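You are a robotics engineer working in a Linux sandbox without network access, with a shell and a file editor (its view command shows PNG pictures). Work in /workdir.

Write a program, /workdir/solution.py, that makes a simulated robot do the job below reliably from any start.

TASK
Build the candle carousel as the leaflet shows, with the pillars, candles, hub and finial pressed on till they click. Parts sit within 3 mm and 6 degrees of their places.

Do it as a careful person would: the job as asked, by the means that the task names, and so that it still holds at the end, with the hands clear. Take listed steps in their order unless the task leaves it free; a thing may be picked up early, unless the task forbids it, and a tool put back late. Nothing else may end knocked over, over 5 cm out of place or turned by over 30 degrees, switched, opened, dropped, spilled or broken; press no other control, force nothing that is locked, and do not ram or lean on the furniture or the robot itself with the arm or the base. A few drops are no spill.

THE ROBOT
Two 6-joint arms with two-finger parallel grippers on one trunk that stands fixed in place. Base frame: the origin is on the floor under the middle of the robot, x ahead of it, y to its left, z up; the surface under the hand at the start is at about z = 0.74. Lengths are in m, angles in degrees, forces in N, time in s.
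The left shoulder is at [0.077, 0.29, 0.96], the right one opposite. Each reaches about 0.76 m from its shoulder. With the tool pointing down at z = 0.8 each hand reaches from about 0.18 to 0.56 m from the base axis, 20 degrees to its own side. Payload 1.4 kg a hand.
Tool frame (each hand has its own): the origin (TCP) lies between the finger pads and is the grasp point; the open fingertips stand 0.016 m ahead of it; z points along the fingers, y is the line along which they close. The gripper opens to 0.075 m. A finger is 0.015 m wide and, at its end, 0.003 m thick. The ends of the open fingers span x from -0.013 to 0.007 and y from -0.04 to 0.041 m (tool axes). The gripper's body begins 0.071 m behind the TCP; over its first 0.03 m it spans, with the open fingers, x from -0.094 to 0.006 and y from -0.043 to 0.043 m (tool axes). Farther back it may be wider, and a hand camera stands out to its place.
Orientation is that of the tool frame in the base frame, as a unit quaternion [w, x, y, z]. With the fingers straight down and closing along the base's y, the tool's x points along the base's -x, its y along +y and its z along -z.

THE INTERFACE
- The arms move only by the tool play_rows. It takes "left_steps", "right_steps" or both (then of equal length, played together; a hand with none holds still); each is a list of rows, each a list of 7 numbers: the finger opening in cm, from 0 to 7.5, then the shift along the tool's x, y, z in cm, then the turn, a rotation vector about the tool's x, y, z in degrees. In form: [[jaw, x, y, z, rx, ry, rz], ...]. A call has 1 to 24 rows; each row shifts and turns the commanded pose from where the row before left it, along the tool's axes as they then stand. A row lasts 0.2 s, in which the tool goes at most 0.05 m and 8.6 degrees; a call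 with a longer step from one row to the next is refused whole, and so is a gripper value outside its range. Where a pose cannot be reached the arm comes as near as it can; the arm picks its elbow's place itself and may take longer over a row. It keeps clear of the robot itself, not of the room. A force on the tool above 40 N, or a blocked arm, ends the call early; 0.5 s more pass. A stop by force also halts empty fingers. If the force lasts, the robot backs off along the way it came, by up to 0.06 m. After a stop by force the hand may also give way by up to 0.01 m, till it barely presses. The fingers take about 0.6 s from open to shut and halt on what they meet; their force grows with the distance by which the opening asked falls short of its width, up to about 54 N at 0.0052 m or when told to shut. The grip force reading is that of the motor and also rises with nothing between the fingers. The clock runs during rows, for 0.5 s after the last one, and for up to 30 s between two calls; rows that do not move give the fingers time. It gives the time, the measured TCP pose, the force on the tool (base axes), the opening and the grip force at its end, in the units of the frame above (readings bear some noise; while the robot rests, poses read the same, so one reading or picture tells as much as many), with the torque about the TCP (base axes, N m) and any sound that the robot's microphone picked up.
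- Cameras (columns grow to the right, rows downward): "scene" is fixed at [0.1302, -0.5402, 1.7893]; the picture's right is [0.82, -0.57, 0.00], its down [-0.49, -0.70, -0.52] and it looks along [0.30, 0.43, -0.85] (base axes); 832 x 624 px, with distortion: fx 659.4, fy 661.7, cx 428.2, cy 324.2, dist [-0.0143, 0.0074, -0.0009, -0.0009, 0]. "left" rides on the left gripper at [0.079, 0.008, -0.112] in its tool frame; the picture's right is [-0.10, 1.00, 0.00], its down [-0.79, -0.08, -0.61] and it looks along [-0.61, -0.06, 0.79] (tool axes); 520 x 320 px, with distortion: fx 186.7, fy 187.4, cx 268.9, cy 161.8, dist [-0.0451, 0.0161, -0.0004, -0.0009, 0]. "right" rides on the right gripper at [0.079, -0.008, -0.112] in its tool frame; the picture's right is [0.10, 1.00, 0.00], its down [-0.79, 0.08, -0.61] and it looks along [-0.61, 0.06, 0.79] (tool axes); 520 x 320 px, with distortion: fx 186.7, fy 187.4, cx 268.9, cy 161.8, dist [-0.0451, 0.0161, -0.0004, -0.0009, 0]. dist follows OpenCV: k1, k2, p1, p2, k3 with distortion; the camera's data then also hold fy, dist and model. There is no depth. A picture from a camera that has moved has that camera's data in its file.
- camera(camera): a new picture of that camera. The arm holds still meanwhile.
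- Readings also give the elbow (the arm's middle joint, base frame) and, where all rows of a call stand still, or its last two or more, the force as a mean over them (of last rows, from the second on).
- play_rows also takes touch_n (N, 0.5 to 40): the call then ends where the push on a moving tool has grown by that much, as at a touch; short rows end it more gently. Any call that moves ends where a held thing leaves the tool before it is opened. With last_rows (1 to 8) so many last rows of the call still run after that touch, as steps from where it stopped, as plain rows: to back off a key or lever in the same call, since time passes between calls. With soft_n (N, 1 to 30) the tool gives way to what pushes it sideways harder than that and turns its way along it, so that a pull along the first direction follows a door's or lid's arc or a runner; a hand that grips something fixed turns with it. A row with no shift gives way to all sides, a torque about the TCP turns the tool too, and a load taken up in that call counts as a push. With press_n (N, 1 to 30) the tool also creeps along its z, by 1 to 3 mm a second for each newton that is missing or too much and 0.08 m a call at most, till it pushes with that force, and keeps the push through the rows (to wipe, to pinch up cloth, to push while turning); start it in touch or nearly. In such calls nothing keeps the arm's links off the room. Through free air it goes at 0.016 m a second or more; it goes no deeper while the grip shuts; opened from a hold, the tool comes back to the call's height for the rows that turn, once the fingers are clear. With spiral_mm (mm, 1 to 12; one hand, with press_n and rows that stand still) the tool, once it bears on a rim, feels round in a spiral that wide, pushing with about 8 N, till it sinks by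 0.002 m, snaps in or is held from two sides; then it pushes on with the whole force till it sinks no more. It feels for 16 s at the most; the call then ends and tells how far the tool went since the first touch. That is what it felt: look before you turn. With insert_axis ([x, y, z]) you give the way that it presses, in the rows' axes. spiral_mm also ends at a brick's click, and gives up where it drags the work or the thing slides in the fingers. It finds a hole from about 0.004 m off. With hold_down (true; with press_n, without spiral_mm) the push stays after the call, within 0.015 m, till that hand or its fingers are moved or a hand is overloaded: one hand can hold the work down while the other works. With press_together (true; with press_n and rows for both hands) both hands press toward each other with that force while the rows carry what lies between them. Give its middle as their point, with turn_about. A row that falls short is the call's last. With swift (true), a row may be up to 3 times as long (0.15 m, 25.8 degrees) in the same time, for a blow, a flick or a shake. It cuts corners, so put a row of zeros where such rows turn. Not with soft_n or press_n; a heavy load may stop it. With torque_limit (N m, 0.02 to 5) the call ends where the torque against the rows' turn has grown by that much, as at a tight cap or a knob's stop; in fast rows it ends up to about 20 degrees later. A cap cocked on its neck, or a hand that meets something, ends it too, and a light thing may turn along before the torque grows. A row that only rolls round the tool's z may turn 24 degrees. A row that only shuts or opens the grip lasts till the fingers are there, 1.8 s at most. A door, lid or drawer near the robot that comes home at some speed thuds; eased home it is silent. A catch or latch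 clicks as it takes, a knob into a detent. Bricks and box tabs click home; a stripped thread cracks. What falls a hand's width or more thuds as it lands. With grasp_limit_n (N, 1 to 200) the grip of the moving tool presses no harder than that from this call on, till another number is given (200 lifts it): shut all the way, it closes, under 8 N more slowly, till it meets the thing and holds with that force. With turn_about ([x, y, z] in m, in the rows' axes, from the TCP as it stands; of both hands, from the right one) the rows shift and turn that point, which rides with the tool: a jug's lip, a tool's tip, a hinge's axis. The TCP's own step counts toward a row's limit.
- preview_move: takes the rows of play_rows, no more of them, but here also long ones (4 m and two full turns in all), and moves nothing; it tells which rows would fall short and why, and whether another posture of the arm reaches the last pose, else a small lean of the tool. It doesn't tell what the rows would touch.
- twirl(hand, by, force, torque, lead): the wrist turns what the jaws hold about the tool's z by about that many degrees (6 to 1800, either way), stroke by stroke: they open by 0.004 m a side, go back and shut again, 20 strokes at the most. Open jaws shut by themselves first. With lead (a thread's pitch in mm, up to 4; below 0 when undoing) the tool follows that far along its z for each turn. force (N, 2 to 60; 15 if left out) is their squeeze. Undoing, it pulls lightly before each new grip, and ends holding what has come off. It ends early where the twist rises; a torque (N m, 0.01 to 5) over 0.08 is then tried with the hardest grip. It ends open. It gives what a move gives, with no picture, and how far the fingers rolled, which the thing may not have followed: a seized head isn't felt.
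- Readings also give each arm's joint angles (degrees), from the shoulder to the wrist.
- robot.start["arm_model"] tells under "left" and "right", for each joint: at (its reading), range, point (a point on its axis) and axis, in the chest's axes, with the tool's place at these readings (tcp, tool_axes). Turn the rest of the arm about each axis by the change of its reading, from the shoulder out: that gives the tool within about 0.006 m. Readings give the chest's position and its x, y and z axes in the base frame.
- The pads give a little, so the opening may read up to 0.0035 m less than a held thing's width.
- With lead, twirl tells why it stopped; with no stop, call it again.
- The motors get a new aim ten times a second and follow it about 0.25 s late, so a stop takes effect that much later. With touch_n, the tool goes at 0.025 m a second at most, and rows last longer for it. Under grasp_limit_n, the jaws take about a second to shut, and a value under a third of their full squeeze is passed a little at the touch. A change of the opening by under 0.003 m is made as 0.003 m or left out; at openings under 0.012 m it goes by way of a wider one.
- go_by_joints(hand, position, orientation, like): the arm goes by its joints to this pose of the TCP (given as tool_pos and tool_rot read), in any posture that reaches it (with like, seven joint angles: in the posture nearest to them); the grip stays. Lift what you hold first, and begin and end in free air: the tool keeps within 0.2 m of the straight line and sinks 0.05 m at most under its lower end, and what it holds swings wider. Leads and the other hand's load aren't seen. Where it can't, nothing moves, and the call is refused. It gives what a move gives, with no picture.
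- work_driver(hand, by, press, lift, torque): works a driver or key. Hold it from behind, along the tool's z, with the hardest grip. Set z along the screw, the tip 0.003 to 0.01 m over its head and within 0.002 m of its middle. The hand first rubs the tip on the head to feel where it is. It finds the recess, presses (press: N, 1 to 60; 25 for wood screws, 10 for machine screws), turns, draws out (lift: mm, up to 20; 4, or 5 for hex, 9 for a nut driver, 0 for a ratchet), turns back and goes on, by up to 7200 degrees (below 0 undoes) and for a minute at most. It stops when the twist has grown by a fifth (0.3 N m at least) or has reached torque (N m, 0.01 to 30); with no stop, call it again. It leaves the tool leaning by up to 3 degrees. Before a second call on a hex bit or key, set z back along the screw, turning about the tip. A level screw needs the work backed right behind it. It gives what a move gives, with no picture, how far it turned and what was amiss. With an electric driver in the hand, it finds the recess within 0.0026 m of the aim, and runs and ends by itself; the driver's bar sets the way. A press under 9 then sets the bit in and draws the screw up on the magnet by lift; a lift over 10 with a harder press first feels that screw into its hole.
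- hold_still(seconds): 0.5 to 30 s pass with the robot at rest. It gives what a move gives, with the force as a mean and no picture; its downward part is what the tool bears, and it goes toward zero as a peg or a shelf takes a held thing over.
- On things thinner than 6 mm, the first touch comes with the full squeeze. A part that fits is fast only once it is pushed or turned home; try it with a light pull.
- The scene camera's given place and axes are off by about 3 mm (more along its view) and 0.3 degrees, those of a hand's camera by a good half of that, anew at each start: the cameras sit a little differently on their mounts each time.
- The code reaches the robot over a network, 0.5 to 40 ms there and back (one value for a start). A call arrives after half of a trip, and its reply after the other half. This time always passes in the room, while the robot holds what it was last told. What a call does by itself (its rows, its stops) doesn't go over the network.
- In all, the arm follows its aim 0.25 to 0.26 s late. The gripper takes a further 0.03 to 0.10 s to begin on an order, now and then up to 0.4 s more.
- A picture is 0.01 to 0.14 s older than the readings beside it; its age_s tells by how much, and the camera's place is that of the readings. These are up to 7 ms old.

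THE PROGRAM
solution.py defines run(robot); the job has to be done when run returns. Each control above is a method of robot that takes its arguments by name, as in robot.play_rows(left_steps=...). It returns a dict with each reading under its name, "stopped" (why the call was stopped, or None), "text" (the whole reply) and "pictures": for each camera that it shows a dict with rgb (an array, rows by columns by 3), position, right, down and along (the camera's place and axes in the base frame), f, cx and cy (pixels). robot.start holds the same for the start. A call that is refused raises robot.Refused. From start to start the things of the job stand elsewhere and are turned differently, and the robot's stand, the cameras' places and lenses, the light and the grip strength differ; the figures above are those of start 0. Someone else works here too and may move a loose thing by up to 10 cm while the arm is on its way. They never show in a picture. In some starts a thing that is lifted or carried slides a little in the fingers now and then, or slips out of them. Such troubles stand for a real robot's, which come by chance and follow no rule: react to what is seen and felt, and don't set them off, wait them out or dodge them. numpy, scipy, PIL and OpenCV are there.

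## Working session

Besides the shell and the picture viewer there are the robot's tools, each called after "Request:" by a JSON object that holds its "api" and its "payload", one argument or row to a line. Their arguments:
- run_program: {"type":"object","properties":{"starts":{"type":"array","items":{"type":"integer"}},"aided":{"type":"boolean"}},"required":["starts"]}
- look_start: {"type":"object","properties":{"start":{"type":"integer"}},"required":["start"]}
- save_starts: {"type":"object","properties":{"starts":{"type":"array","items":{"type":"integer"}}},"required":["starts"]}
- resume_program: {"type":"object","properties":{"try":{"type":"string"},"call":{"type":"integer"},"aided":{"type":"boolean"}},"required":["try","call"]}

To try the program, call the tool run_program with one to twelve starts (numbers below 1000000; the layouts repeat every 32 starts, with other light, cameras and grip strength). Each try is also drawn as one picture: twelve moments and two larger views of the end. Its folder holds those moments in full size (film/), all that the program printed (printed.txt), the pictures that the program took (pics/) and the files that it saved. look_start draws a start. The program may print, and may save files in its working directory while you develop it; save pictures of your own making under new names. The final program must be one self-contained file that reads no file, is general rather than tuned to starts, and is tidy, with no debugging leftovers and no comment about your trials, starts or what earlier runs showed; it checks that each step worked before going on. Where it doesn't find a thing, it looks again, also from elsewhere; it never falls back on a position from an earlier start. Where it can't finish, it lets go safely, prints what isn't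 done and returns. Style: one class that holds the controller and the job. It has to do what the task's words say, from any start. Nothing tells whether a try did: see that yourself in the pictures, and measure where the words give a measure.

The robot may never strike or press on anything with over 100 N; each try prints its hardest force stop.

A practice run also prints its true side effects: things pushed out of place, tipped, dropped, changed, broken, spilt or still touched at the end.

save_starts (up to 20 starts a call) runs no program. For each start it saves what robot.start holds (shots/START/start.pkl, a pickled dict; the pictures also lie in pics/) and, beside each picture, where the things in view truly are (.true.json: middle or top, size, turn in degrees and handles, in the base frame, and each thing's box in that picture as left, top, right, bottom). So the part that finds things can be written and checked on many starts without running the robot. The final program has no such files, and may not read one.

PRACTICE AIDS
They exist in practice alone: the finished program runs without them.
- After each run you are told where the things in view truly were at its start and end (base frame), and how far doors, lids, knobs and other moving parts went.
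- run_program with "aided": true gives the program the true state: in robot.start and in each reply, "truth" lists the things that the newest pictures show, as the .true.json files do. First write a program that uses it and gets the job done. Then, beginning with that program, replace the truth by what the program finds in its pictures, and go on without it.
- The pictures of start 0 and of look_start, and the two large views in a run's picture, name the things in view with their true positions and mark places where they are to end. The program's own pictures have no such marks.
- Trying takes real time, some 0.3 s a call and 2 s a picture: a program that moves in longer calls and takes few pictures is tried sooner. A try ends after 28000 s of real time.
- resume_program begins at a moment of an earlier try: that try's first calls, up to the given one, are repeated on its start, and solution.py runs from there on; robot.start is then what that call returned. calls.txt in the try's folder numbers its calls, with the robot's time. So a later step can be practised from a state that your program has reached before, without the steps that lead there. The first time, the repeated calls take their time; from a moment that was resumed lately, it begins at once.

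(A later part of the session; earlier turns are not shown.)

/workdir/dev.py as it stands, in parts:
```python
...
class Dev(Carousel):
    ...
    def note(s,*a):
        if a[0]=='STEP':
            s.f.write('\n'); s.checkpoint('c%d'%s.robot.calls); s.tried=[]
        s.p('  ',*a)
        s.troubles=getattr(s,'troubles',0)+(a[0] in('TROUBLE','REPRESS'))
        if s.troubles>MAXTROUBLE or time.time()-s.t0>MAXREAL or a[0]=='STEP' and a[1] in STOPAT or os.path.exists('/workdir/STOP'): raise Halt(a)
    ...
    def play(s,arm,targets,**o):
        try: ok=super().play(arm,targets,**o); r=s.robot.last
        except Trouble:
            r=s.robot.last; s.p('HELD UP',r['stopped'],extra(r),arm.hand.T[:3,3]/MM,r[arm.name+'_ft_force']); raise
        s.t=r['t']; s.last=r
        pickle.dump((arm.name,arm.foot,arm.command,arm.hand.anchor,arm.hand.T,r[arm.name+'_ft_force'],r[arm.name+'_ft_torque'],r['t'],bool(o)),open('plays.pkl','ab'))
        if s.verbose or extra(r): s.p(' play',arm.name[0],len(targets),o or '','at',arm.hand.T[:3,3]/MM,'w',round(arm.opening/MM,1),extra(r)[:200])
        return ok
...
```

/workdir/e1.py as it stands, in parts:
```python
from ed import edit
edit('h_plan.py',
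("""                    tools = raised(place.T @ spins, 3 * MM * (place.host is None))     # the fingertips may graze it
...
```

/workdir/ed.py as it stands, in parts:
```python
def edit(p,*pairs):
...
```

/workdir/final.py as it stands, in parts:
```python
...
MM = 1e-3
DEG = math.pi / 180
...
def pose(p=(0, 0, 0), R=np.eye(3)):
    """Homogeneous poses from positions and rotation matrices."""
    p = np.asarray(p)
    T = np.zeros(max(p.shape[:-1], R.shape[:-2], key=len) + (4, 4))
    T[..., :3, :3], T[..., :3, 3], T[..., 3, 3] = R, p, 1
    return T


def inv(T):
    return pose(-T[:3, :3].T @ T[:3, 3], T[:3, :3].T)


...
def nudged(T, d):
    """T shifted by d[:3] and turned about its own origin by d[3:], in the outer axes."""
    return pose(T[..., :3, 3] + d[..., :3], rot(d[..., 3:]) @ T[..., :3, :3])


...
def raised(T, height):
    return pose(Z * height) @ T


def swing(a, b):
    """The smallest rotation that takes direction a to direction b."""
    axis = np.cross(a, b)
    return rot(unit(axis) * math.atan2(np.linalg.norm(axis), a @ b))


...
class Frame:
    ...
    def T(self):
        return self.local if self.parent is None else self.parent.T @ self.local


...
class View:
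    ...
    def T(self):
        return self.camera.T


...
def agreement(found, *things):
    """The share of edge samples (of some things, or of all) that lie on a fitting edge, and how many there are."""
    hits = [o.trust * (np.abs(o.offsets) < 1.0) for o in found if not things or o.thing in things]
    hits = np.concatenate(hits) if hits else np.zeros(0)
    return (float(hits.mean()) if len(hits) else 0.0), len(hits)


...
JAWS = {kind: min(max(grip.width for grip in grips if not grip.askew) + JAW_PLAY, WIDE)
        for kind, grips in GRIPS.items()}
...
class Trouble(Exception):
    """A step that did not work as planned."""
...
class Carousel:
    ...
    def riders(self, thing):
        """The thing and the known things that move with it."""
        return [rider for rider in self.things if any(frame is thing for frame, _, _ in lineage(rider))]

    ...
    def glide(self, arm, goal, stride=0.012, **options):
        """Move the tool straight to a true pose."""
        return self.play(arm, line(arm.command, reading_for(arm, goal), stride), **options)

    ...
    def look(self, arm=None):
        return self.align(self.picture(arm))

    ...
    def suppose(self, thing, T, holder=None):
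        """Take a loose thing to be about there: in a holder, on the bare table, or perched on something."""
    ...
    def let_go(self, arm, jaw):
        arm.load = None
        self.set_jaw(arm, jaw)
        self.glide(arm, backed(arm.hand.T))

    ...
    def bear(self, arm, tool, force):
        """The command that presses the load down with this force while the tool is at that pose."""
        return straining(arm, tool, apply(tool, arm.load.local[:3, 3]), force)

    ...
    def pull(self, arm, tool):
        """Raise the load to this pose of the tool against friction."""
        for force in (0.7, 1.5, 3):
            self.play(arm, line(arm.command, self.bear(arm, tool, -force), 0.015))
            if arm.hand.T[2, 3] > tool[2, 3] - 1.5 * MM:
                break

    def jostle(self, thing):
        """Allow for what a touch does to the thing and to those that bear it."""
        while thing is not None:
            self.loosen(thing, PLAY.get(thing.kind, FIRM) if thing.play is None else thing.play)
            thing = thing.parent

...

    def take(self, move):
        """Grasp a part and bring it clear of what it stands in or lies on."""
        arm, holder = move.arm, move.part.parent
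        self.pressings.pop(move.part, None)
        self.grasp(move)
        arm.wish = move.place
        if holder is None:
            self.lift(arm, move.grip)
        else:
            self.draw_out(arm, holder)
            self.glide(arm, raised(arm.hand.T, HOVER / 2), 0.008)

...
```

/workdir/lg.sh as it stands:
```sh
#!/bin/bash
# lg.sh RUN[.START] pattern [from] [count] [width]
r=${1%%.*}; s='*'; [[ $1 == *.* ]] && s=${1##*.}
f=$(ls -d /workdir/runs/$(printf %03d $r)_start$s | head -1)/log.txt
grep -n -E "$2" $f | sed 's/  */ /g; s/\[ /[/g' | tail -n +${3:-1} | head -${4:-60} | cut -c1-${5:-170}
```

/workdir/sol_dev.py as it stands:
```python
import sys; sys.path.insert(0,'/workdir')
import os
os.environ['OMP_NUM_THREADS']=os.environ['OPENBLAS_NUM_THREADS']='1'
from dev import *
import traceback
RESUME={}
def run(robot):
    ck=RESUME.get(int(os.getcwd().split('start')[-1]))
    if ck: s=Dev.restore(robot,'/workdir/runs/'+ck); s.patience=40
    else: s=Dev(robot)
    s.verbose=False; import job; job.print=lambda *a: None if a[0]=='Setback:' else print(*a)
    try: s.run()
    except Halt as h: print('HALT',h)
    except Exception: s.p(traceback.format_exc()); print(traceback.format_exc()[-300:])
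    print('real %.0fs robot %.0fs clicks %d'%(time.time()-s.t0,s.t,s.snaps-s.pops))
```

```bash
cd /workdir; grep -h "DRAWN" runs/07[0124]_*/log.txt runs/06[0-9]_*/log.txt runs/05[0-9]_*/log.txt | awk '{print $4,$3}' | sort | head -60 | tr '\n' ';'; echo; grep -n "def pull" -A22 src/i_job.py; grep -n "def lift" -A26 src/i_job.py; for s in 257 259 260 262 264 267 270; do echo == $s; ./lg.sh 74.$s 'TROUBLE|stopped|thud|pop|REPRESS' 0 30 170; done
```

```text
0.02/129 rack;0.02/137 rack;0.02/151 rack;0.02/153 rack;0.02/167 rack;0.03/152 rack;0.06/149 rack;0.06/183 rack;0.07/178 rack;0.07/278 tray;0.11/235 rack;0.12/229 rack;0.21/284 rack;0.27/405 tray;0.30/270 tray;0.42/160 tray;0.46/319 tray;0.59/422 tray;0.61/216 rack;0.62/298 tray;0.64/292 tray;0.65/276 tray;0.66/290 tray;0.67/289 tray;0.67/289 tray;0.67/300 tray;0.68/217 tray;0.68/218 rack;0.68/287 tray;0.68/289 tray;0.68/293 tray;0.68/295 tray;0.68/309 tray;0.69/289 tray;0.69/299 tray;0.69/307 tray;0.69/449 tray;0.69/451 tray;0.69/86 rack;0.70/231 tray;0.70/247 tray;0.70/290 tray;0.70/303 tray;0.70/305 tray;0.70/305 tray;0.70/305 tray;0.70/306 tray;0.70/479 tray;0.70/525 tray;0.70/588 tray;0.70/626 tray;0.71/263 tray;0.71/278 tray;0.71/301 tray;0.71/304 tray;0.71/305 tray;0.71/306 tray;0.71/350 tray;0.71/351 tray;0.71/559 tray;
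186:    def pull(self, arm, tool):
187-        """Raise the load to this pose of the tool against friction."""
188-        for force in (0.7, 1.5, 3):
189-            self.play(arm, line(arm.command, self.bear(arm, tool, -force), 0.015))
190-            if arm.hand.T[2, 3] > tool[2, 3] - 1.5 * MM:
191-                break
192-
193-    def jostle(self, thing):
194-        """Allow for what a touch does to the thing and to those that bear it."""
195-        while thing is not None:
196-            self.loosen(thing, PLAY.get(thing.kind, FIRM) if thing.play is None else thing.play)
197-            thing = thing.parent
198-
199-    def push_home(self, arm, place, near, forces):
200-        """Press the load straight down onto its seat with these forces. Tells whether it has clicked."""
201-        offset = arm.load.T[:3, 3] - place.T[:3, 3]
202-        point = place.T[:3, 3] + within(offset * (1, 1, 0), 1 * MM) + offset * Z
203-        upright = self.carrying(arm, pose(point, place.T[:3, :3]), near)
204-        self.note("home", offset / MM, gap(upright, arm.hand.T)[3:] / DEG, "soft %.1f" % (softness(arm, arm.joints) / MM))
205-        clicked = self.press(arm, upright, point, forces)
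206-        self.jostle(place.host)
207-        return clicked and place.clicks
208-
289:    def lift(self, arm, grip):
290-        """Raise the load off the table. Unless the jaws' gap has made sure what it is, a picture has to."""
291-        part, start = arm.load, arm.hand.T
292-        sure = grip.width is not None or part.kind == "vane" and BAR < arm.opening < EDGEWISE
293-        self.glide(arm, raised(start, HOVER if sure else HOVER / 2), 0.008)
294-        for eye in (arm, None):
295-            view = self.picture(eye)
296-            self.check_load(arm, view)
297-            share, count = agreement(view.cache["found"], part)
298-            if sure or (shows(view, part, 0.35) if eye else share > 0.6 and count > 20):
299-                return
300-        self.glide(arm, raised(start, -6 * MM), 0.005)
301-        self.let_go(arm, arm.opening + JAW_PLAY)
302-        self.lose(part)
303-        raise Trouble(f"the jaws do not seem to hold the {part.kind}")
304-
305-    def draw_out(self, arm, holder):
306-        """Rock the load up out of its hole, and see that it has not wedged there and taken the holder along."""
307-        part, start, beat = arm.load, arm.hand.T, np.arange(1, 25)
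308-        upright = pose(part.T[:3, 3], swing(part.T[:3, 2], Z) @ part.T[:3, :3])
309-        for rock in (1.2 * DEG, 2.5 * DEG, 4 * DEG):
310-            rocking = rock * np.c_[np.cos(beat), np.sin(beat)] * np.minimum(np.minimum(beat, 24 - beat) / 3, 1)[:, None]
311-            tools = nudged(upright, np.c_[np.outer(beat * 0.8 * MM, Z), rocking, 0 * beat]) @ inv(part.local)
312-            self.play(arm, [self.bear(arm, tool, -1) for tool in tools])
313-            self.pull(arm, raised(tools[-1], 12 * MM))
314-            self.jostle(holder)
315-            view = self.look(arm)
== 257
420:[808] play r 1 at [455.9 110.3 921.6] w 27.0 heard: pop
421:[808] play r 1 at [456. 110.4 921.5] w 27.0 heard: pop
423:[811] play r 1 at [454.8 109.7 914.6] w 27.0 heard: pop
435:[813] REPRESS pillar [533.9 121.7 747.5] 7 3 2 0.1
446:[844] REPRESS pillar [432.3 45.7 747.2] 8 3 1 -0.3
== 259
331:[663] TROUBLE the candle would not go in
425:[868] play r 1 at [552.1 2.8 920.2] w 26.7 heard: pop
426:[868] play r 1 at [552.2 3.2 919.1] w 26.7 heard: pop, snap
427:[870] play r 1 at [550.3 2.4 913.9] w 26.7 heard: pop, pop
864:[1732] TROUBLE the vane lies otherwise than expected
877:[1759] TROUBLE the vane lies otherwise than expected
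925:[1855] play l 1 {'firm': True} at [553.7 12.6 982.2] w 31.5 heard: pop
934:[1856] REPRESS pillar [631.8 4.1 747.6] 12 5 1 -0.3
== 260
== 262
414:[748] play r 1 at [379.9 72.1 907.7] w 29.4 heard: pop, pop
== 264
393:[716] play r 1 at [404.3 112.6 922.5] w 25.4 heard: pop
394:[718] play r 1 at [403.5 113. 921.4] w 25.4 heard: pop
395:[719] play r 1 at [402. 111.1 916. ] w 25.4 heard: pop, snap
396:[720] play r 1 at [403.2 112.1 913.7] w 25.4 heard: snap, pop
709:[1304] play r 1 at [399.9 112.1 990.4] w 17.5 heard: pop, pop
720:[1312] REPRESS finial [409.5 114. 961.7] 12 6 2 1.7
736:[1350] REPRESS pillar [482.1 119.2 747.1] 12 6 2 -0.1
746:[1371] REPRESS pillar [376.3 48.6 747.6] 12 6 2 -0.1
756:[1397] REPRESS pillar [368.2 175.1 747.4] 13 6 1 -0.2
765:[1426] REPRESS pillar [481.8 119.3 747.2] 13 6 1 -0.1
== 267
== 270
40:[40] TROUBLE the jaws missed the vane
539:[1015] play l 1 at [396.3 27.2 985.6] w 9.0 heard: pop
670:[1247] TROUBLE the vane lies otherwise than expected
729:[1368] play l 23 {'firm': True} at [433. 16.1 980.8] w 17.6 heard: snap, pop, pop
731:[1375] play l 4 at [401.2 13. 988.3] w 25.0 heard: pop
757:[1375] REPRESS pillar [513.1 6.6 747. ] 9 4 3 -0.3
760:[1407] TROUBLE something is between the left jaws
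770:[1407] REPRESS pillar [411.9 83. 747.1] 9 4 3 0.0
780:[1430] REPRESS pillar [394.5 -42.9 747.6] 10 4 2 -0.2
783:[1450] play r 20 {'firm': True} at [387.6 -46.1 910.8] w 0.0 heard: pop
792:[1457] REPRESS pillar [512.1 4.5 747.2] 11 5 2 -0.2
802:[1473] REPRESS pillar [412.2 82.7 747.5] 12 5 1 0.0
```

```bash
cd /workdir; cat > e_tmp.py <<'EOF'
from ed import edit
edit('i_job.py',
(('    def draw_out(self, arm, holder):', '    def take(self, move):'),
'''    def stays_behind(self, arm, holder):
        """Whether a holder is seen in its place with the load drawn out of it; in doubt, the hand rises farther."""
        for least in (0.6, 0.5, 0.45):
            self.jostle(holder)
            share, count = agreement(self.look(arm).cache["found"], *self.riders(holder))
            self.note("DRAWN", holder.kind, "%.2f/%d" % (share, count))
            if share > least or count < 25:
                return True
            if share < 0.35:
                break
            self.glide(arm, raised(arm.hand.T, 12 * MM), 0.008)
        return False

    def draw_out(self, arm, holder):
        """Rock the load up out of its hole, and see that it has not wedged there and taken the holder along."""
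        part, start, beat = arm.load, arm.hand.T, np.arange(1, 25)
        upright = pose(part.T[:3, 3], swing(part.T[:3, 2], Z) @ part.T[:3, :3])
        for rock in (1.2 * DEG, 2.5 * DEG, 4 * DEG):
            rocking = rock * np.c_[np.cos(beat), np.sin(beat)] * np.minimum(np.minimum(beat, 24 - beat) / 3, 1)[:, None]
            tools = nudged(upright, np.c_[np.outer(beat * 0.8 * MM, Z), rocking, 0 * beat]) @ inv(part.local)
            self.play(arm, [self.bear(arm, tool, -1) for tool in tools])
            self.pull(arm, raised(tools[-1], 12 * MM))
            if self.stays_behind(arm, holder):
                return
            self.glide(arm, start, 0.005)
        self.suppose(part, part.T, holder)
        self.let_go(arm, JAWS[part.kind])
        raise Trouble(f"the {part.kind} sticks in the {holder.kind}")

'''))
EOF
python3 e_tmp.py; python3 build.py; python3 finalize.py; awk 'length>120{print FILENAME": "FNR": "$0}' final.py; sed -n 440,470p runs/074_start269/log.txt | grep CHECKPOINT; grep -n "RESUME" sol_dev.py; grep -n STOPAT dev.py | head -3; grep -h -A8 "DRAWN tray 0.[0-3]" runs/0[5-7]*/log.txt | grep -E "DRAWN|TROUBLE" | cut -c1-150
```

```text
unused names []
2795 lines; over 120: 1 over 130: 0
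final.py: 2082:         """The best move that sets a part down where more obstacles leave it free, and far from a part it has blocked."""
[821] CHECKPOINT c602 call 602 real 797 robot 493
[839] CHECKPOINT c611 call 611 real 820 robot 503
6:RESUME={}
8:    ck=RESUME.get(int(os.getcwd().split('start')[-1]))
50:MAXTROUBLE,MAXREAL,STOPAT=36,3600,()
94:        if s.troubles>MAXTROUBLE or time.time()-s.t0>MAXREAL or a[0]=='STEP' and a[1] in STOPAT or os.path.exists('/workdir/STOP'): raise Halt(a)
[950]    DRAWN tray 0.27/405 [ 2.2  0.5 29.1] [ 0.2 -0.5  0.7]
[960]    DRAWN tray 0.88/394 [-5.  -0.5 31.6] [-0.5  1.   0.1]
[1025]    DRAWN tray 0.30/270 [-4.2 -0.  28.8] [0.3 1.1 0.1]
[756]    DRAWN tray 0.07/278 [-3.7 -0.2 26.5] [0.  0.8 0.4]
[765]    DRAWN tray 0.66/290 [ 0.  -0.8 32.4] [-0.2 -0.5  0.4]
```

```bash
cd /workdir; cat > e_tmp.py <<'EOF'
from ed import edit
edit('h_plan.py',
('"""The best move that sets a part down where more obstacles leave it free, and far from a part it has blocked."""',
 '"""The best move that sets a part down clear of more obstacles, and far from a part that it has blocked."""'))
EOF
python3 e_tmp.py; python3 build.py; python3 finalize.py; sed -i "s#^RESUME=.*#RESUME={269:'074_start269/c611.ck'}#" sol_dev.py; cp sol_dev.py solution.py; sed -i "s/^MAXTROUBLE,MAXREAL,STOPAT=.*/MAXTROUBLE,MAXREAL,STOPAT=36,260,()/" dev.py; cat sol_dev.py
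```

```text
unused names []
2795 lines; over 120: 0 over 130: 0
import sys; sys.path.insert(0,'/workdir')
import os
os.environ['OMP_NUM_THREADS']=os.environ['OPENBLAS_NUM_THREADS']='1'
from dev import *
import traceback
RESUME={269:'074_start269/c611.ck'}
def run(robot):
    ck=RESUME.get(int(os.getcwd().split('start')[-1]))
    if ck: s=Dev.restore(robot,'/workdir/runs/'+ck); s.patience=40
    else: s=Dev(robot)
    s.verbose=False; import job; job.print=lambda *a: None if a[0]=='Setback:' else print(*a)
    try: s.run()
    except Halt as h: print('HALT',h)
    except Exception: s.p(traceback.format_exc()); print(traceback.format_exc()[-300:])
    print('real %.0fs robot %.0fs clicks %d'%(time.time()-s.t0,s.t,s.snaps-s.pops))
```

Request:
{"api": "resume_program", "payload": {
  "try": "074_start269",
  "call": 611,
  "aided": true
}}

```text
start 269: the program ran to its end; ended at 1125 s after 200 calls; force stops 0; side effects: none; picture: runs/075_start269/film.png
truly, at the start (base frame, m): carousel base middle [0.425, 0.043, 0.756], turned -90.0 degrees; turntable middle [0.331, -0.455, 0.83], turned -10.0 degrees; fir tree middle [0.441, -0.329, 0.771], turned -126.0 degrees; fir tree middle [0.444, -0.218, 0.771], turned 25.0 degrees; fir tree middle [0.24, 0.073, 0.771], turned 130.0 degrees; three-armed yoke middle [0.574, -0.23, 0.752], turned 97.0 degrees; vane middle [0.393, 0.505, 0.747], turned 11.0 degrees; vane middle [0.34, 0.34, 0.767], turned 0.0 degrees; vane middle [0.227, 0.33, 0.747], turned 77.0 degrees; vane middle [0.581, 0.507, 0.747], turned 110.0 degrees; vane middle [0.579, 0.319, 0.747], turned 0.0 degrees; vane middle [0.549, 0.224, 0.747], turned -3.0 degrees; pillar middle [0.35, -0.124, 0.825], turned -84.0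 degrees; candle middle [0.296, -0.129, 0.783], turned -84.0 degrees; pillar middle [0.356, -0.176, 0.825], turned -84.0 degrees; candle middle [0.301, -0.181, 0.783], turned -84.0 degrees
truly, at the end (base frame, m): carousel base middle [0.425, 0.043, 0.756], turned -90.0 degrees; turntable middle [0.424, 0.043, 0.844], turned 4.0 degrees; fir tree middle [0.453, 0.061, 0.801], turned 10.0 degrees; fir tree middle [0.426, 0.009, 0.801], turned -38.0 degrees; fir tree middle [0.394, 0.058, 0.801], turned -1.0 degrees; three-armed yoke middle [0.416, 0.027, 0.901], turned 150.0 degrees; vane middle [0.492, 0.023, 0.962], turned -16.0 degrees; vane middle [0.476, 0.091, 0.962], turned 44.0 degrees; vane middle [0.357, 0.063, 0.962], turned 164.0 degrees; vane middle [0.408, 0.112, 0.962], turned 104.0 degrees; vane middle [0.373, -0.006, 0.962], turned -136.0 degrees; vane middle [0.441, -0.026, 0.962], turned -76.0 degrees; pillar middle [0.498, 0.043, 0.823], turned -99.0 degrees; candle middle [0.474, 0.127, 0.797], turned -100.0 degrees; pillar middle [0.388, 0.106, 0.823], turned -64.0 degrees; candle middle [0.327, 0.043, 0.797], turned -74.0 degrees
All parts are built in.
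real 209s robot 1125s clicks 8
```

```bash
cd /workdir; ./lg.sh 75.269 'MOVE|TROUBLE|RELEASED|heard|DRAWN' 0 30 170;  sed -i "s#^RESUME=.*#RESUME={}#" sol_dev.py; cp sol_dev.py solution.py; sed -i "s/^MAXTROUBLE,MAXREAL,STOPAT=.*/MAXTROUBLE,MAXREAL,STOPAT=36,3600,()/" dev.py; rm -rf src_v75; cp -r src src_v75; cp final.py final_v75.py
```

```text
5:[839] MOVE vane left cost 1.5 from [286.5 339.7 764.6] to ('hub', array([422.3, 61.5, 960.3])) grip [24. 0. 5.4] [-0.3 0. -0.9] [0. 1. 0.]
11:[857] DRAWN tray 0.88/210
21:[878] RELEASED vane 0.94/96 [0.1 0. -0.5] tilt 0.9
26:[878] MOVE vane left cost 3.7 from [340.5 494.5 752. ] to ('hub', array([440. , 53. , 960.3])) grip [24. 0. 5.4] [0.8 0.2 -0.6] askew turns [0. 1. 0.3]
44:[910] RELEASED vane 0.40/45 [-0. 0.1 0.9] tilt 0.2
49:[910] MOVE vane left cost 12.4 from [215.9 278.4 752.2] to ('table', array([374.6, 542. , 752.3])) grip [24. 0. 5.4] [-0.3 0.5 -0.8] askew [0. 0.9 0.5]
61:[954] RELEASED vane 0.98/105 [-0.5 -2.6 -1. ] tilt 0.6
80:[993] RELEASED vane 0.83/160 [1.2 -3.1 -1.8] tilt 0.7
95:[1019] MOVE vane left cost 2.6 from [376.3 544.6 752.1] to ('hub', array([407.7, 48.1, 960.5])) grip [24. 0. 5.4] [-0.5 0.2 -0.8] askew turns [-0. -1. -0.3]
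112:[1057] RELEASED vane 0.82/171 [0.6 -0.1 0.9] tilt 2.3
117:[1057] MOVE finial left cost 6.5 from [501.9 395.1 748. ] to ('hub', array([424.4, 42.4, 960.4])) grip [0. 0. 21.] [1. 0. -0.2] [0. 1. 0.]
133:[1098] play l 23 {'firm': True} at [413.8 41.9 982.9] w 17.6 heard: snap
136:[1101] RELEASED finial 0.73/22 [0. -0. 2.1] tilt 0.1
```

```bash
cd /workdir; for r in 064 065 066 067 068 069 070 071 072 074; do echo -n "$r: "; for d in runs/${r}_start*; do s=${d##*start}; echo -n "$s($((s%32))) "; done; echo; done; df -h /workdir | tail -1; du -sh runs
```

```text
064: 201(9) 207(15) 208(16) 209(17) 213(21) 217(25) 224(0) 225(1) 226(2) 227(3) 
065: 208(16) 
066: 105(9) 
067: 217(25) 
068: 213(21) 
069: 213(21) 245(21) 277(21) 309(21) 
070: 211(19) 212(20) 214(22) 216(24) 218(26) 220(28) 221(29) 222(30) 223(31) 309(21) 
071: 210(18) 212(20) 219(27) 220(28) 222(30) 229(5) 231(7) 234(10) 236(12) 309(21) 
072: 238(14) 239(15) 240(16) 241(17) 247(23) 249(25) 251(27) 256(0) 258(2) 265(9) 
074: 257(1) 259(3) 260(4) 262(6) 264(8) 267(11) 269(13) 270(14) 
/dev/vda        252G   41G   41G  51% /
39G	runs
```

Request:
{"api": "run_program", "payload": {
  "starts": [271,272,275,278,280,282,285,287],
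  "aided": true
}}

```text
start 271: the program ran to its end; ended at 1164 s after 811 calls; force stops 0; side effects: none; picture: runs/076_start271/film.png
truly, at the start (base frame, m): carousel base middle [0.461, -0.043, 0.756], turned 91.0 degrees; turntable middle [0.293, -0.572, 0.83], turned -85.0 degrees; fir tree middle [0.484, -0.192, 0.771], turned -116.0 degrees; fir tree middle [0.459, -0.262, 0.771], turned 64.0 degrees; fir tree middle [0.383, -0.348, 0.771], turned 161.0 degrees; three-armed yoke middle [0.509, -0.44, 0.752], turned -83.0 degrees; vane middle [0.374, 0.307, 0.752], turned -111.0 degrees; vane middle [0.347, 0.449, 0.747], turned 154.0 degrees; vane middle [0.264, 0.041, 0.747], turned 136.0 degrees; vane middle [0.612, 0.354, 0.747], turned -109.0 degrees; vane middle [0.49, 0.24, 0.767], turned 0.0 degrees; vane middle [0.628, 0.138, 0.747], turned 17.0 degrees; pillar middle [0.402, -0.206, 0.825], turned -90.0 degrees; candle middle [0.347, -0.206, 0.783], turned -90.0 degrees; pillar middle [0.402, -0.258, 0.825], turned -90.0 degrees; candle middle [0.347, -0.258, 0.783], turned -90.0 degrees
truly, at the end (base frame, m): carousel base middle [0.461, -0.043, 0.756], turned 91.0 degrees; turntable middle [0.461, -0.043, 0.844], turned 121.0 degrees; fir tree middle [0.49, -0.025, 0.802], turned -131.0 degrees; fir tree middle [0.431, -0.026, 0.801], turned -10.0 degrees; fir tree middle [0.462, -0.077, 0.801], turned 79.0 degrees; three-armed yoke middle [0.471, -0.027, 0.901], turned -29.0 degrees; vane middle [0.392, -0.057, 0.962], turned -168.0 degrees; vane middle [0.439, -0.11, 0.962], turned -108.0 degrees; vane middle [0.414, 0.01, 0.962], turned 132.0 degrees; vane middle [0.508, -0.096, 0.962], turned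 -48.0 degrees; vane middle [0.53, -0.028, 0.962], turned 12.0 degrees; vane middle [0.483, 0.024, 0.962], turned 72.0 degrees; pillar middle [0.497, 0.021, 0.823], turned -111.0 degrees; candle middle [0.413, -0.128, 0.797], turned 180.0 degrees; pillar middle [0.388, -0.044, 0.823], turned -90.0 degrees; candle middle [0.411, 0.042, 0.797], turned -56.0 degrees
All parts are built in.
real 1020s robot 1164s clicks 8

start 272: the program ran to its end; ended at 1596 s after 1073 calls; force stops 0; side effects: none; picture: runs/076_start272/film.png
truly, at the start (base frame, m): carousel base middle [0.532, 0.021, 0.756], turned -85.0 degrees; turntable middle [0.427, -0.516, 0.83], turned -63.0 degrees; fir tree middle [0.311, -0.163, 0.771], turned -88.0 degrees; fir tree middle [0.354, 0.002, 0.771], turned 57.0 degrees; fir tree middle [0.317, -0.105, 0.771], turned 130.0 degrees; three-armed yoke middle [0.614, -0.341, 0.752], turned 21.0 degrees; vane middle [0.402, 0.351, 0.767], turned 9.0 degrees; vane middle [0.612, 0.457, 0.747], turned 54.0 degrees; vane middle [0.424, 0.203, 0.767], turned 9.0 degrees; vane middle [0.459, 0.504, 0.747], turned -21.0 degrees; vane middle [0.769, 0.301, 0.747], turned 92.0 degrees; vane middle [0.572, 0.225, 0.767], turned 9.0 degrees; pillar middle [0.473, -0.178, 0.825], turned -90.0 degrees; candle middle [0.418, -0.178, 0.783], turned -90.0 degrees; pillar middle [0.473, -0.23, 0.825], turned -90.0 degrees; candle middle [0.418, -0.23, 0.783], turned -90.0 degrees
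truly, at the end (base frame, m): carousel base middle [0.531, 0.021, 0.756], turned -85.0 degrees; turntable middle [0.531, 0.021, 0.844], turned 66.0 degrees; fir tree middle [0.528, 0.055, 0.801], turned -95.0 degrees; fir tree middle [0.562, 0.007, 0.801], turned 169.0 degrees; fir tree middle [0.504, 0.001, 0.802], turned -109.0 degrees; three-armed yoke middle [0.521, 0.037, 0.901], turned 35.0 degrees; vane middle [0.483, -0.03, 0.962], turned -134.0 degrees; vane middle [0.58, 0.073, 0.961], turned 46.0 degrees; vane middle [0.6, 0.005, 0.962], turned -14.0 degrees; vane middle [0.463, 0.038, 0.962], turned 166.0 degrees; vane middle [0.511, 0.09, 0.961], turned 106.0 degrees; vane middle [0.552, -0.046, 0.962], turned -74.0 degrees; pillar middle [0.604, 0.028, 0.823], turned -145.0 degrees; candle middle [0.588, -0.058, 0.797], turned -50.0 degrees; pillar middle [0.501, -0.045, 0.823], turned -40.0 degrees; candle middle [0.572, 0.11, 0.797], turned -100.0 degrees
All parts are built in.
real 1340s robot 1596s clicks 8

start 275: the program ran to its end; ended at 1430 s after 971 calls; force stops 0; side effects: none; picture: runs/076_start275/film.png
truly, at the start (base frame, m): carousel base middle [0.559, -0.004, 0.756], turned -96.0 degrees; turntable middle [0.443, -0.436, 0.844], turned -126.0 degrees; fir tree middle [0.365, -0.119, 0.771], turned -95.0 degrees; fir tree middle [0.321, -0.035, 0.771], turned -122.0 degrees; fir tree middle [0.577, -0.16, 0.771], turned -178.0 degrees; three-armed yoke middle [0.646, -0.403, 0.752], turned -105.0 degrees; vane middle [0.44, 0.365, 0.767], turned 0.0 degrees; vane middle [0.444, 0.251, 0.755], turned 82.0 degrees; vane middle [0.316, 0.194, 0.747], turned -87.0 degrees; vane middle [0.455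, 0.485, 0.747], turned 136.0 degrees; vane middle [0.699, 0.357, 0.747], turned 15.0 degrees; vane middle [0.63, 0.208, 0.747], turned -151.0 degrees; pillar middle [0.475, -0.176, 0.825], turned -87.0 degrees; candle middle [0.42, -0.179, 0.783], turned -87.0 degrees; pillar middle [0.478, -0.228, 0.825], turned -87.0 degrees; candle middle [0.423, -0.231, 0.783], turned -87.0 degrees
truly, at the end (base frame, m): carousel base middle [0.559, -0.004, 0.756], turned -96.0 degrees; turntable middle [0.559, -0.004, 0.844], turned 105.0 degrees; fir tree middle [0.592, 0.006, 0.801], turned 156.0 degrees; fir tree middle [0.55, -0.036, 0.801], turned 25.0 degrees; fir tree middle [0.534, 0.02, 0.802], turned 59.0 degrees; three-armed yoke middle [0.578, -0.006, 0.901], turned -96.0 degrees; vane middle [0.492, -0.028, 0.962], turned -160.0 degrees; vane middle [0.613, -0.05, 0.961], turned -40.0 degrees; vane middle [0.572, 0.066, 0.962], turned 80.0 degrees; vane middle [0.626, 0.02, 0.962], turned 20.0 degrees; vane middle [0.505, 0.042, 0.962], turned 140.0 degrees; vane middle [0.546, -0.074, 0.961], turned -100.0 degrees; pillar middle [0.632, -0.012, 0.823], turned -14.0 degrees; candle middle [0.462, 0.007, 0.797], turned -93.0 degrees; pillar middle [0.53, 0.063, 0.823], turned -105.0 degrees; candle middle [0.617, 0.075, 0.797], turned -128.0 degrees
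All parts are built in.
real 1292s robot 1430s clicks 8

start 278: the program ran to its end; ended at 1196 s after 859 calls; force stops 0; side effects: none; picture: runs/076_start278/film.png
truly, at the start (base frame, m): carousel base middle [0.478, 0.035, 0.756], turned 2.0 degrees; turntable middle [0.323, -0.527, 0.838], turned -78.0 degrees; fir tree middle [0.52, -0.222, 0.771], turned -143.0 degrees; fir tree middle [0.231, -0.012, 0.771], turned 20.0 degrees; fir tree middle [0.372, -0.124, 0.771], turned -133.0 degrees; three-armed yoke middle [0.645, -0.361, 0.752], turned -167.0 degrees; vane middle [0.371, 0.43, 0.751], turned 71.0 degrees; vane middle [0.367, 0.336, 0.767], turned -15.0 degrees; vane middle [0.305, 0.193, 0.757], turned 85.0 degrees; vane middle [0.602, 0.338, 0.747], turned -29.0 degrees; vane middle [0.256, 0.243, 0.747], turned 114.0 degrees; vane middle [0.587, 0.218, 0.747], turned 6.0 degrees; pillar middle [0.407, -0.202, 0.825], turned -95.0 degrees; candle middle [0.352, -0.197, 0.783], turned -95.0 degrees; pillar middle [0.402, -0.254, 0.825], turned -95.0 degrees; candle middle [0.348, -0.249, 0.783], turned -95.0 degrees
truly, at the end (base frame, m): carousel base middle [0.478, 0.034, 0.756], turned 1.0 degrees; turntable middle [0.478, 0.034, 0.844], turned 156.0 degrees; fir tree middle [0.445, 0.03, 0.802], turned -177.0 degrees; fir tree middle [0.492, 0.065, 0.801], turned 19.0 degrees; fir tree middle [0.498, 0.007, 0.801], turned 53.0 degrees; three-armed yoke middle [0.494, 0.025, 0.901], turned -119.0 degrees; vane middle [0.54, -0.001, 0.962], turned -30.0 degrees; vane middle [0.417, 0.069, 0.962], turned 150.0 degrees; vane middle [0.478, 0.105, 0.962], turned 90.0 degrees; vane middle [0.478, -0.037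, 0.962], turned -90.0 degrees; vane middle [0.54, 0.07, 0.962], turned 30.0 degrees; vane middle [0.417, -0.002, 0.962], turned -150.0 degrees; pillar middle [0.416, -0.003, 0.823], turned -49.0 degrees; candle middle [0.392, 0.082, 0.797], turned -65.0 degrees; pillar middle [0.477, 0.107, 0.823], turned -125.0 degrees; candle middle [0.48, -0.064, 0.797], turned -160.0 degrees
All parts are built in.
real 1042s robot 1196s clicks 8

start 280: the program ran to its end; ended at 1465 s after 1032 calls; force stops 0; side effects: none; picture: runs/076_start280/film.png
truly, at the start (base frame, m): carousel base middle [0.547, -0.003, 0.756], turned -83.0 degrees; turntable middle [0.483, -0.424, 0.844], turned -107.0 degrees; fir tree middle [0.681, -0.217, 0.771], turned 157.0 degrees; fir tree middle [0.322, -0.16, 0.771], turned -6.0 degrees; fir tree middle [0.322, -0.412, 0.771], turned 168.0 degrees; three-armed yoke middle [0.79, -0.352, 0.752], turned -39.0 degrees; vane middle [0.431, 0.36, 0.753], turned 77.0 degrees; vane middle [0.31, 0.207, 0.744], turned -57.0 degrees; vane middle [0.44, 0.215, 0.767], turned 0.0 degrees; vane middle [0.566, 0.484, 0.747], turned -171.0 degrees; vane middle [0.697, 0.301, 0.747], turned 30.0 degrees; vane middle [0.59, 0.215, 0.767], turned 0.0 degrees; pillar middle [0.474, -0.173, 0.825], turned -89.0 degrees; candle middle [0.419, -0.174, 0.783], turned -89.0 degrees; pillar middle [0.475, -0.225, 0.825], turned -89.0 degrees; candle middle [0.42, -0.226, 0.783], turned -89.0 degrees
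truly, at the end (base frame, m): carousel base middle [0.547, -0.003, 0.756], turned -83.0 degrees; turntable middle [0.547, -0.003, 0.844], turned 48.0 degrees; fir tree middle [0.554, 0.031, 0.802], turned 32.0 degrees; fir tree middle [0.573, -0.025, 0.801], turned 155.0 degrees; fir tree middle [0.515, -0.013, 0.801], turned -127.0 degrees; three-armed yoke middle [0.537, 0.012, 0.9], turned 37.0 degrees; vane middle [0.611, -0.034, 0.962], turned -26.0 degrees; vane middle [0.543, 0.068, 0.962], turned 94.0 degrees; vane middle [0.552, -0.073, 0.961], turned -86.0 degrees; vane middle [0.606, 0.037, 0.962], turned 34.0 degrees; vane middle [0.484, 0.029, 0.962], turned 154.0 degrees; vane middle [0.488, -0.042, 0.962], turned -146.0 degrees; pillar middle [0.62, 0.006, 0.823], turned -107.0 degrees; candle middle [0.606, -0.081, 0.797], turned -58.0 degrees; pillar middle [0.503, 0.056, 0.823], turned -108.0 degrees; candle middle [0.586, 0.088, 0.797], turned -96.0 degrees
All parts are built in.
real 1260s robot 1465s clicks 8

start 282: the program ran to its end; ended at 1374 s after 999 calls; force stops 2, the hardest at 40 N; side effects: carousel rails is still touched; carousel vane3 is still touched; carousel vane4 is still touched; picture: runs/076_start282/film.png
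truly, at the start (base frame, m): carousel base middle [0.552, 0.098, 0.756], turned -82.0 degrees; turntable middle [0.415, -0.317, 0.844], turned -152.0 degrees; fir tree middle [0.534, -0.074, 0.771], turned 128.0 degrees; fir tree middle [0.569, -0.356, 0.771], turned 113.0 degrees; fir tree middle [0.366, -0.024, 0.771], turned -154.0 degrees; three-armed yoke middle [0.611, -0.222, 0.752], turned 82.0 degrees; vane middle [0.44, 0.465, 0.767], turned 0.0 degrees; vane middle [0.316, 0.322, 0.747], turned 55.0 degrees; vane middle [0.44, 0.315, 0.767], turned 0.0 degrees; vane middle [0.65, 0.303, 0.747], turned -28.0 degrees; vane middle [0.593, 0.522, 0.747], turned 141.0 degrees; vane middle [0.453, 0.601, 0.747], turned 159.0 degrees; pillar middle [0.473, -0.078, 0.825], turned -90.0 degrees; candle middle [0.418, -0.078, 0.783], turned -90.0 degrees; pillar middle [0.473, -0.13, 0.825], turned -90.0 degrees; candle middle [0.418, -0.13, 0.783], turned -90.0 degrees
truly, at the end (base frame, m): carousel base middle [0.552, 0.093, 0.756], turned -82.0 degrees; turntable middle [0.55, 0.1, 0.844], turned 79.0 degrees; fir tree middle [0.529, 0.071, 0.803], turned 81.0 degrees; fir tree middle [0.54, 0.129, 0.799], turned -4.0 degrees; three-armed yoke middle [0.537, 0.119, 0.903], turned 38.0 degrees; vane middle [0.617, 0.099, 0.964], turned -8.0 degrees; vane middle [0.316, 0.322, 0.747], turned 55.0 degrees; vane middle [0.573, 0.043, 0.966], turned -68.0 degrees; vane middle [0.573, 0.29, 0.762], turned 6.0 degrees; vane middle [0.52, 0.175, 0.954], turned 112.0 degrees; vane middle [0.477, 0.119, 0.958], turned 172.0 degrees; pillar middle [0.623, 0.108, 0.824], turned -116.0 degrees; candle middle [0.59, 0.184, 0.797], turned -97.0 degrees; pillar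 middle [0.523, 0.031, 0.824], turned -26.0 degrees; candle middle [0.612, 0.016, 0.797], turned -37.0 degrees; pillar middle [0.506, 0.156, 0.824], turned -94.0 degrees
Not done: 2 x vane not built in, 1 x finial not built in, 3 not heard to click
real 1334s robot 1364s clicks 4

start 285: the program ran to its end; ended at 1021 s after 768 calls; force stops 0; side effects: none; picture: runs/076_start285/film.png
truly, at the start (base frame, m): carousel base middle [0.415, 0.038, 0.756], turned -95.0 degrees; turntable middle [0.358, -0.42, 0.83], turned 179.0 degrees; fir tree middle [0.479, -0.135, 0.771], turned -149.0 degrees; fir tree middle [0.21, -0.356, 0.771], turned 99.0 degrees; fir tree middle [0.213, -0.106, 0.771], turned 63.0 degrees; three-armed yoke middle [0.625, -0.297, 0.752], turned -105.0 degrees; vane middle [0.372, 0.525, 0.747], turned 173.0 degrees; vane middle [0.357, 0.335, 0.755], turned 19.0 degrees; vane middle [0.41, 0.236, 0.764], turned -3.0 degrees; vane middle [0.595, 0.462, 0.747], turned -104.0 degrees; vane middle [0.49, 0.34, 0.767], turned 0.0 degrees; vane middle [0.24, 0.314, 0.747], turned 109.0 degrees; pillar middle [0.373, -0.128, 0.825], turned -90.0 degrees; candle middle [0.318, -0.128, 0.783], turned -90.0 degrees; pillar middle [0.373, -0.18, 0.825], turned -90.0 degrees; candle middle [0.318, -0.18, 0.783], turned -90.0 degrees
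truly, at the end (base frame, m): carousel base middle [0.415, 0.039, 0.756], turned -95.0 degrees; turntable middle [0.415, 0.039, 0.844], turned 7.0 degrees; fir tree middle [0.442, 0.059, 0.802], turned -158.0 degrees; fir tree middle [0.419, 0.005, 0.801], turned 37.0 degrees; fir tree middle [0.384, 0.052, 0.802], turned -118.0 degrees; three-armed yoke middle [0.433, 0.037, 0.901], turned -95.0 degrees; vane middle [0.418, 0.109, 0.962], turned 87.0 degrees; vane middle [0.355, 0.077, 0.962], turned 147.0 degrees; vane middle [0.475, 0.0, 0.962], turned -33.0 degrees; vane middle [0.352, 0.006, 0.962], turned -153.0 degrees; vane middle [0.412, -0.032, 0.961], turned -93.0 degrees; vane middle [0.478, 0.071, 0.962], turned 27.0 degrees; pillar middle [0.487, 0.032, 0.823], turned -10.0 degrees; candle middle [0.471, 0.119, 0.797], turned -111.0 degrees; pillar middle [0.384, 0.105, 0.823], turned -75.0 degrees; candle middle [0.317, 0.047, 0.797], turned -31.0 degrees
All parts are built in.
real 901s robot 1021s clicks 8

start 287: the program ran to its end; ended at 1211 s after 994 calls; force stops 0; side effects: none; picture: runs/076_start287/film.png
truly, at the start (base frame, m): carousel base middle [0.522, 0.107, 0.756], turned -72.0 degrees; turntable middle [0.411, -0.412, 0.838], turned 78.0 degrees; fir tree middle [0.469, -0.216, 0.771], turned 8.0 degrees; fir tree middle [0.296, -0.025, 0.771], turned 19.0 degrees; fir tree middle [0.557, -0.116, 0.771], turned 131.0 degrees; three-armed yoke middle [0.612, -0.28, 0.752], turned -162.0 degrees; vane middle [0.354, 0.589, 0.747], turned -77.0 degrees; vane middle [0.4, 0.414, 0.755], turned 45.0 degrees; vane middle [0.263, 0.216, 0.747], turned -97.0 degrees; vane middle [0.589, 0.49,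 0.747], turned 37.0 degrees; vane middle [0.54, 0.39, 0.767], turned 0.0 degrees; vane middle [0.54, 0.315, 0.767], turned 0.0 degrees; pillar middle [0.423, -0.078, 0.825], turned -90.0 degrees; candle middle [0.368, -0.078, 0.783], turned -90.0 degrees; pillar middle [0.423, -0.13, 0.825], turned -90.0 degrees; candle middle [0.368, -0.13, 0.783], turned -90.0 degrees
truly, at the end (base frame, m): carousel base middle [0.522, 0.108, 0.756], turned -72.0 degrees; turntable middle [0.522, 0.108, 0.844], turned -3.0 degrees; fir tree middle [0.493, 0.126, 0.801], turned -75.0 degrees; fir tree middle [0.521, 0.074, 0.802], turned -74.0 degrees; three-armed yoke middle [0.539, 0.114, 0.901], turned -72.0 degrees; vane middle [0.566, 0.163, 0.962], turned 52.0 degrees; vane middle [0.592, 0.098, 0.962], turned -8.0 degrees; vane middle [0.496, 0.174, 0.962], turned 112.0 degrees; vane middle [0.548, 0.042, 0.962], turned -68.0 degrees; vane middle [0.478, 0.052, 0.962], turned -128.0 degrees; vane middle [0.452, 0.118, 0.961], turned 172.0 degrees; pillar middle [0.468, 0.156, 0.823], turned -71.0 degrees; candle middle [0.595, 0.042, 0.797], turned -52.0 degrees; pillar middle [0.592, 0.13, 0.823], turned -147.0 degrees; candle middle [0.429, 0.077, 0.797], turned -42.0 degrees; pillar middle [0.507, 0.036, 0.823], turned -27.0 degrees
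All parts are built in.
real 1045s robot 1211s clicks 8
```

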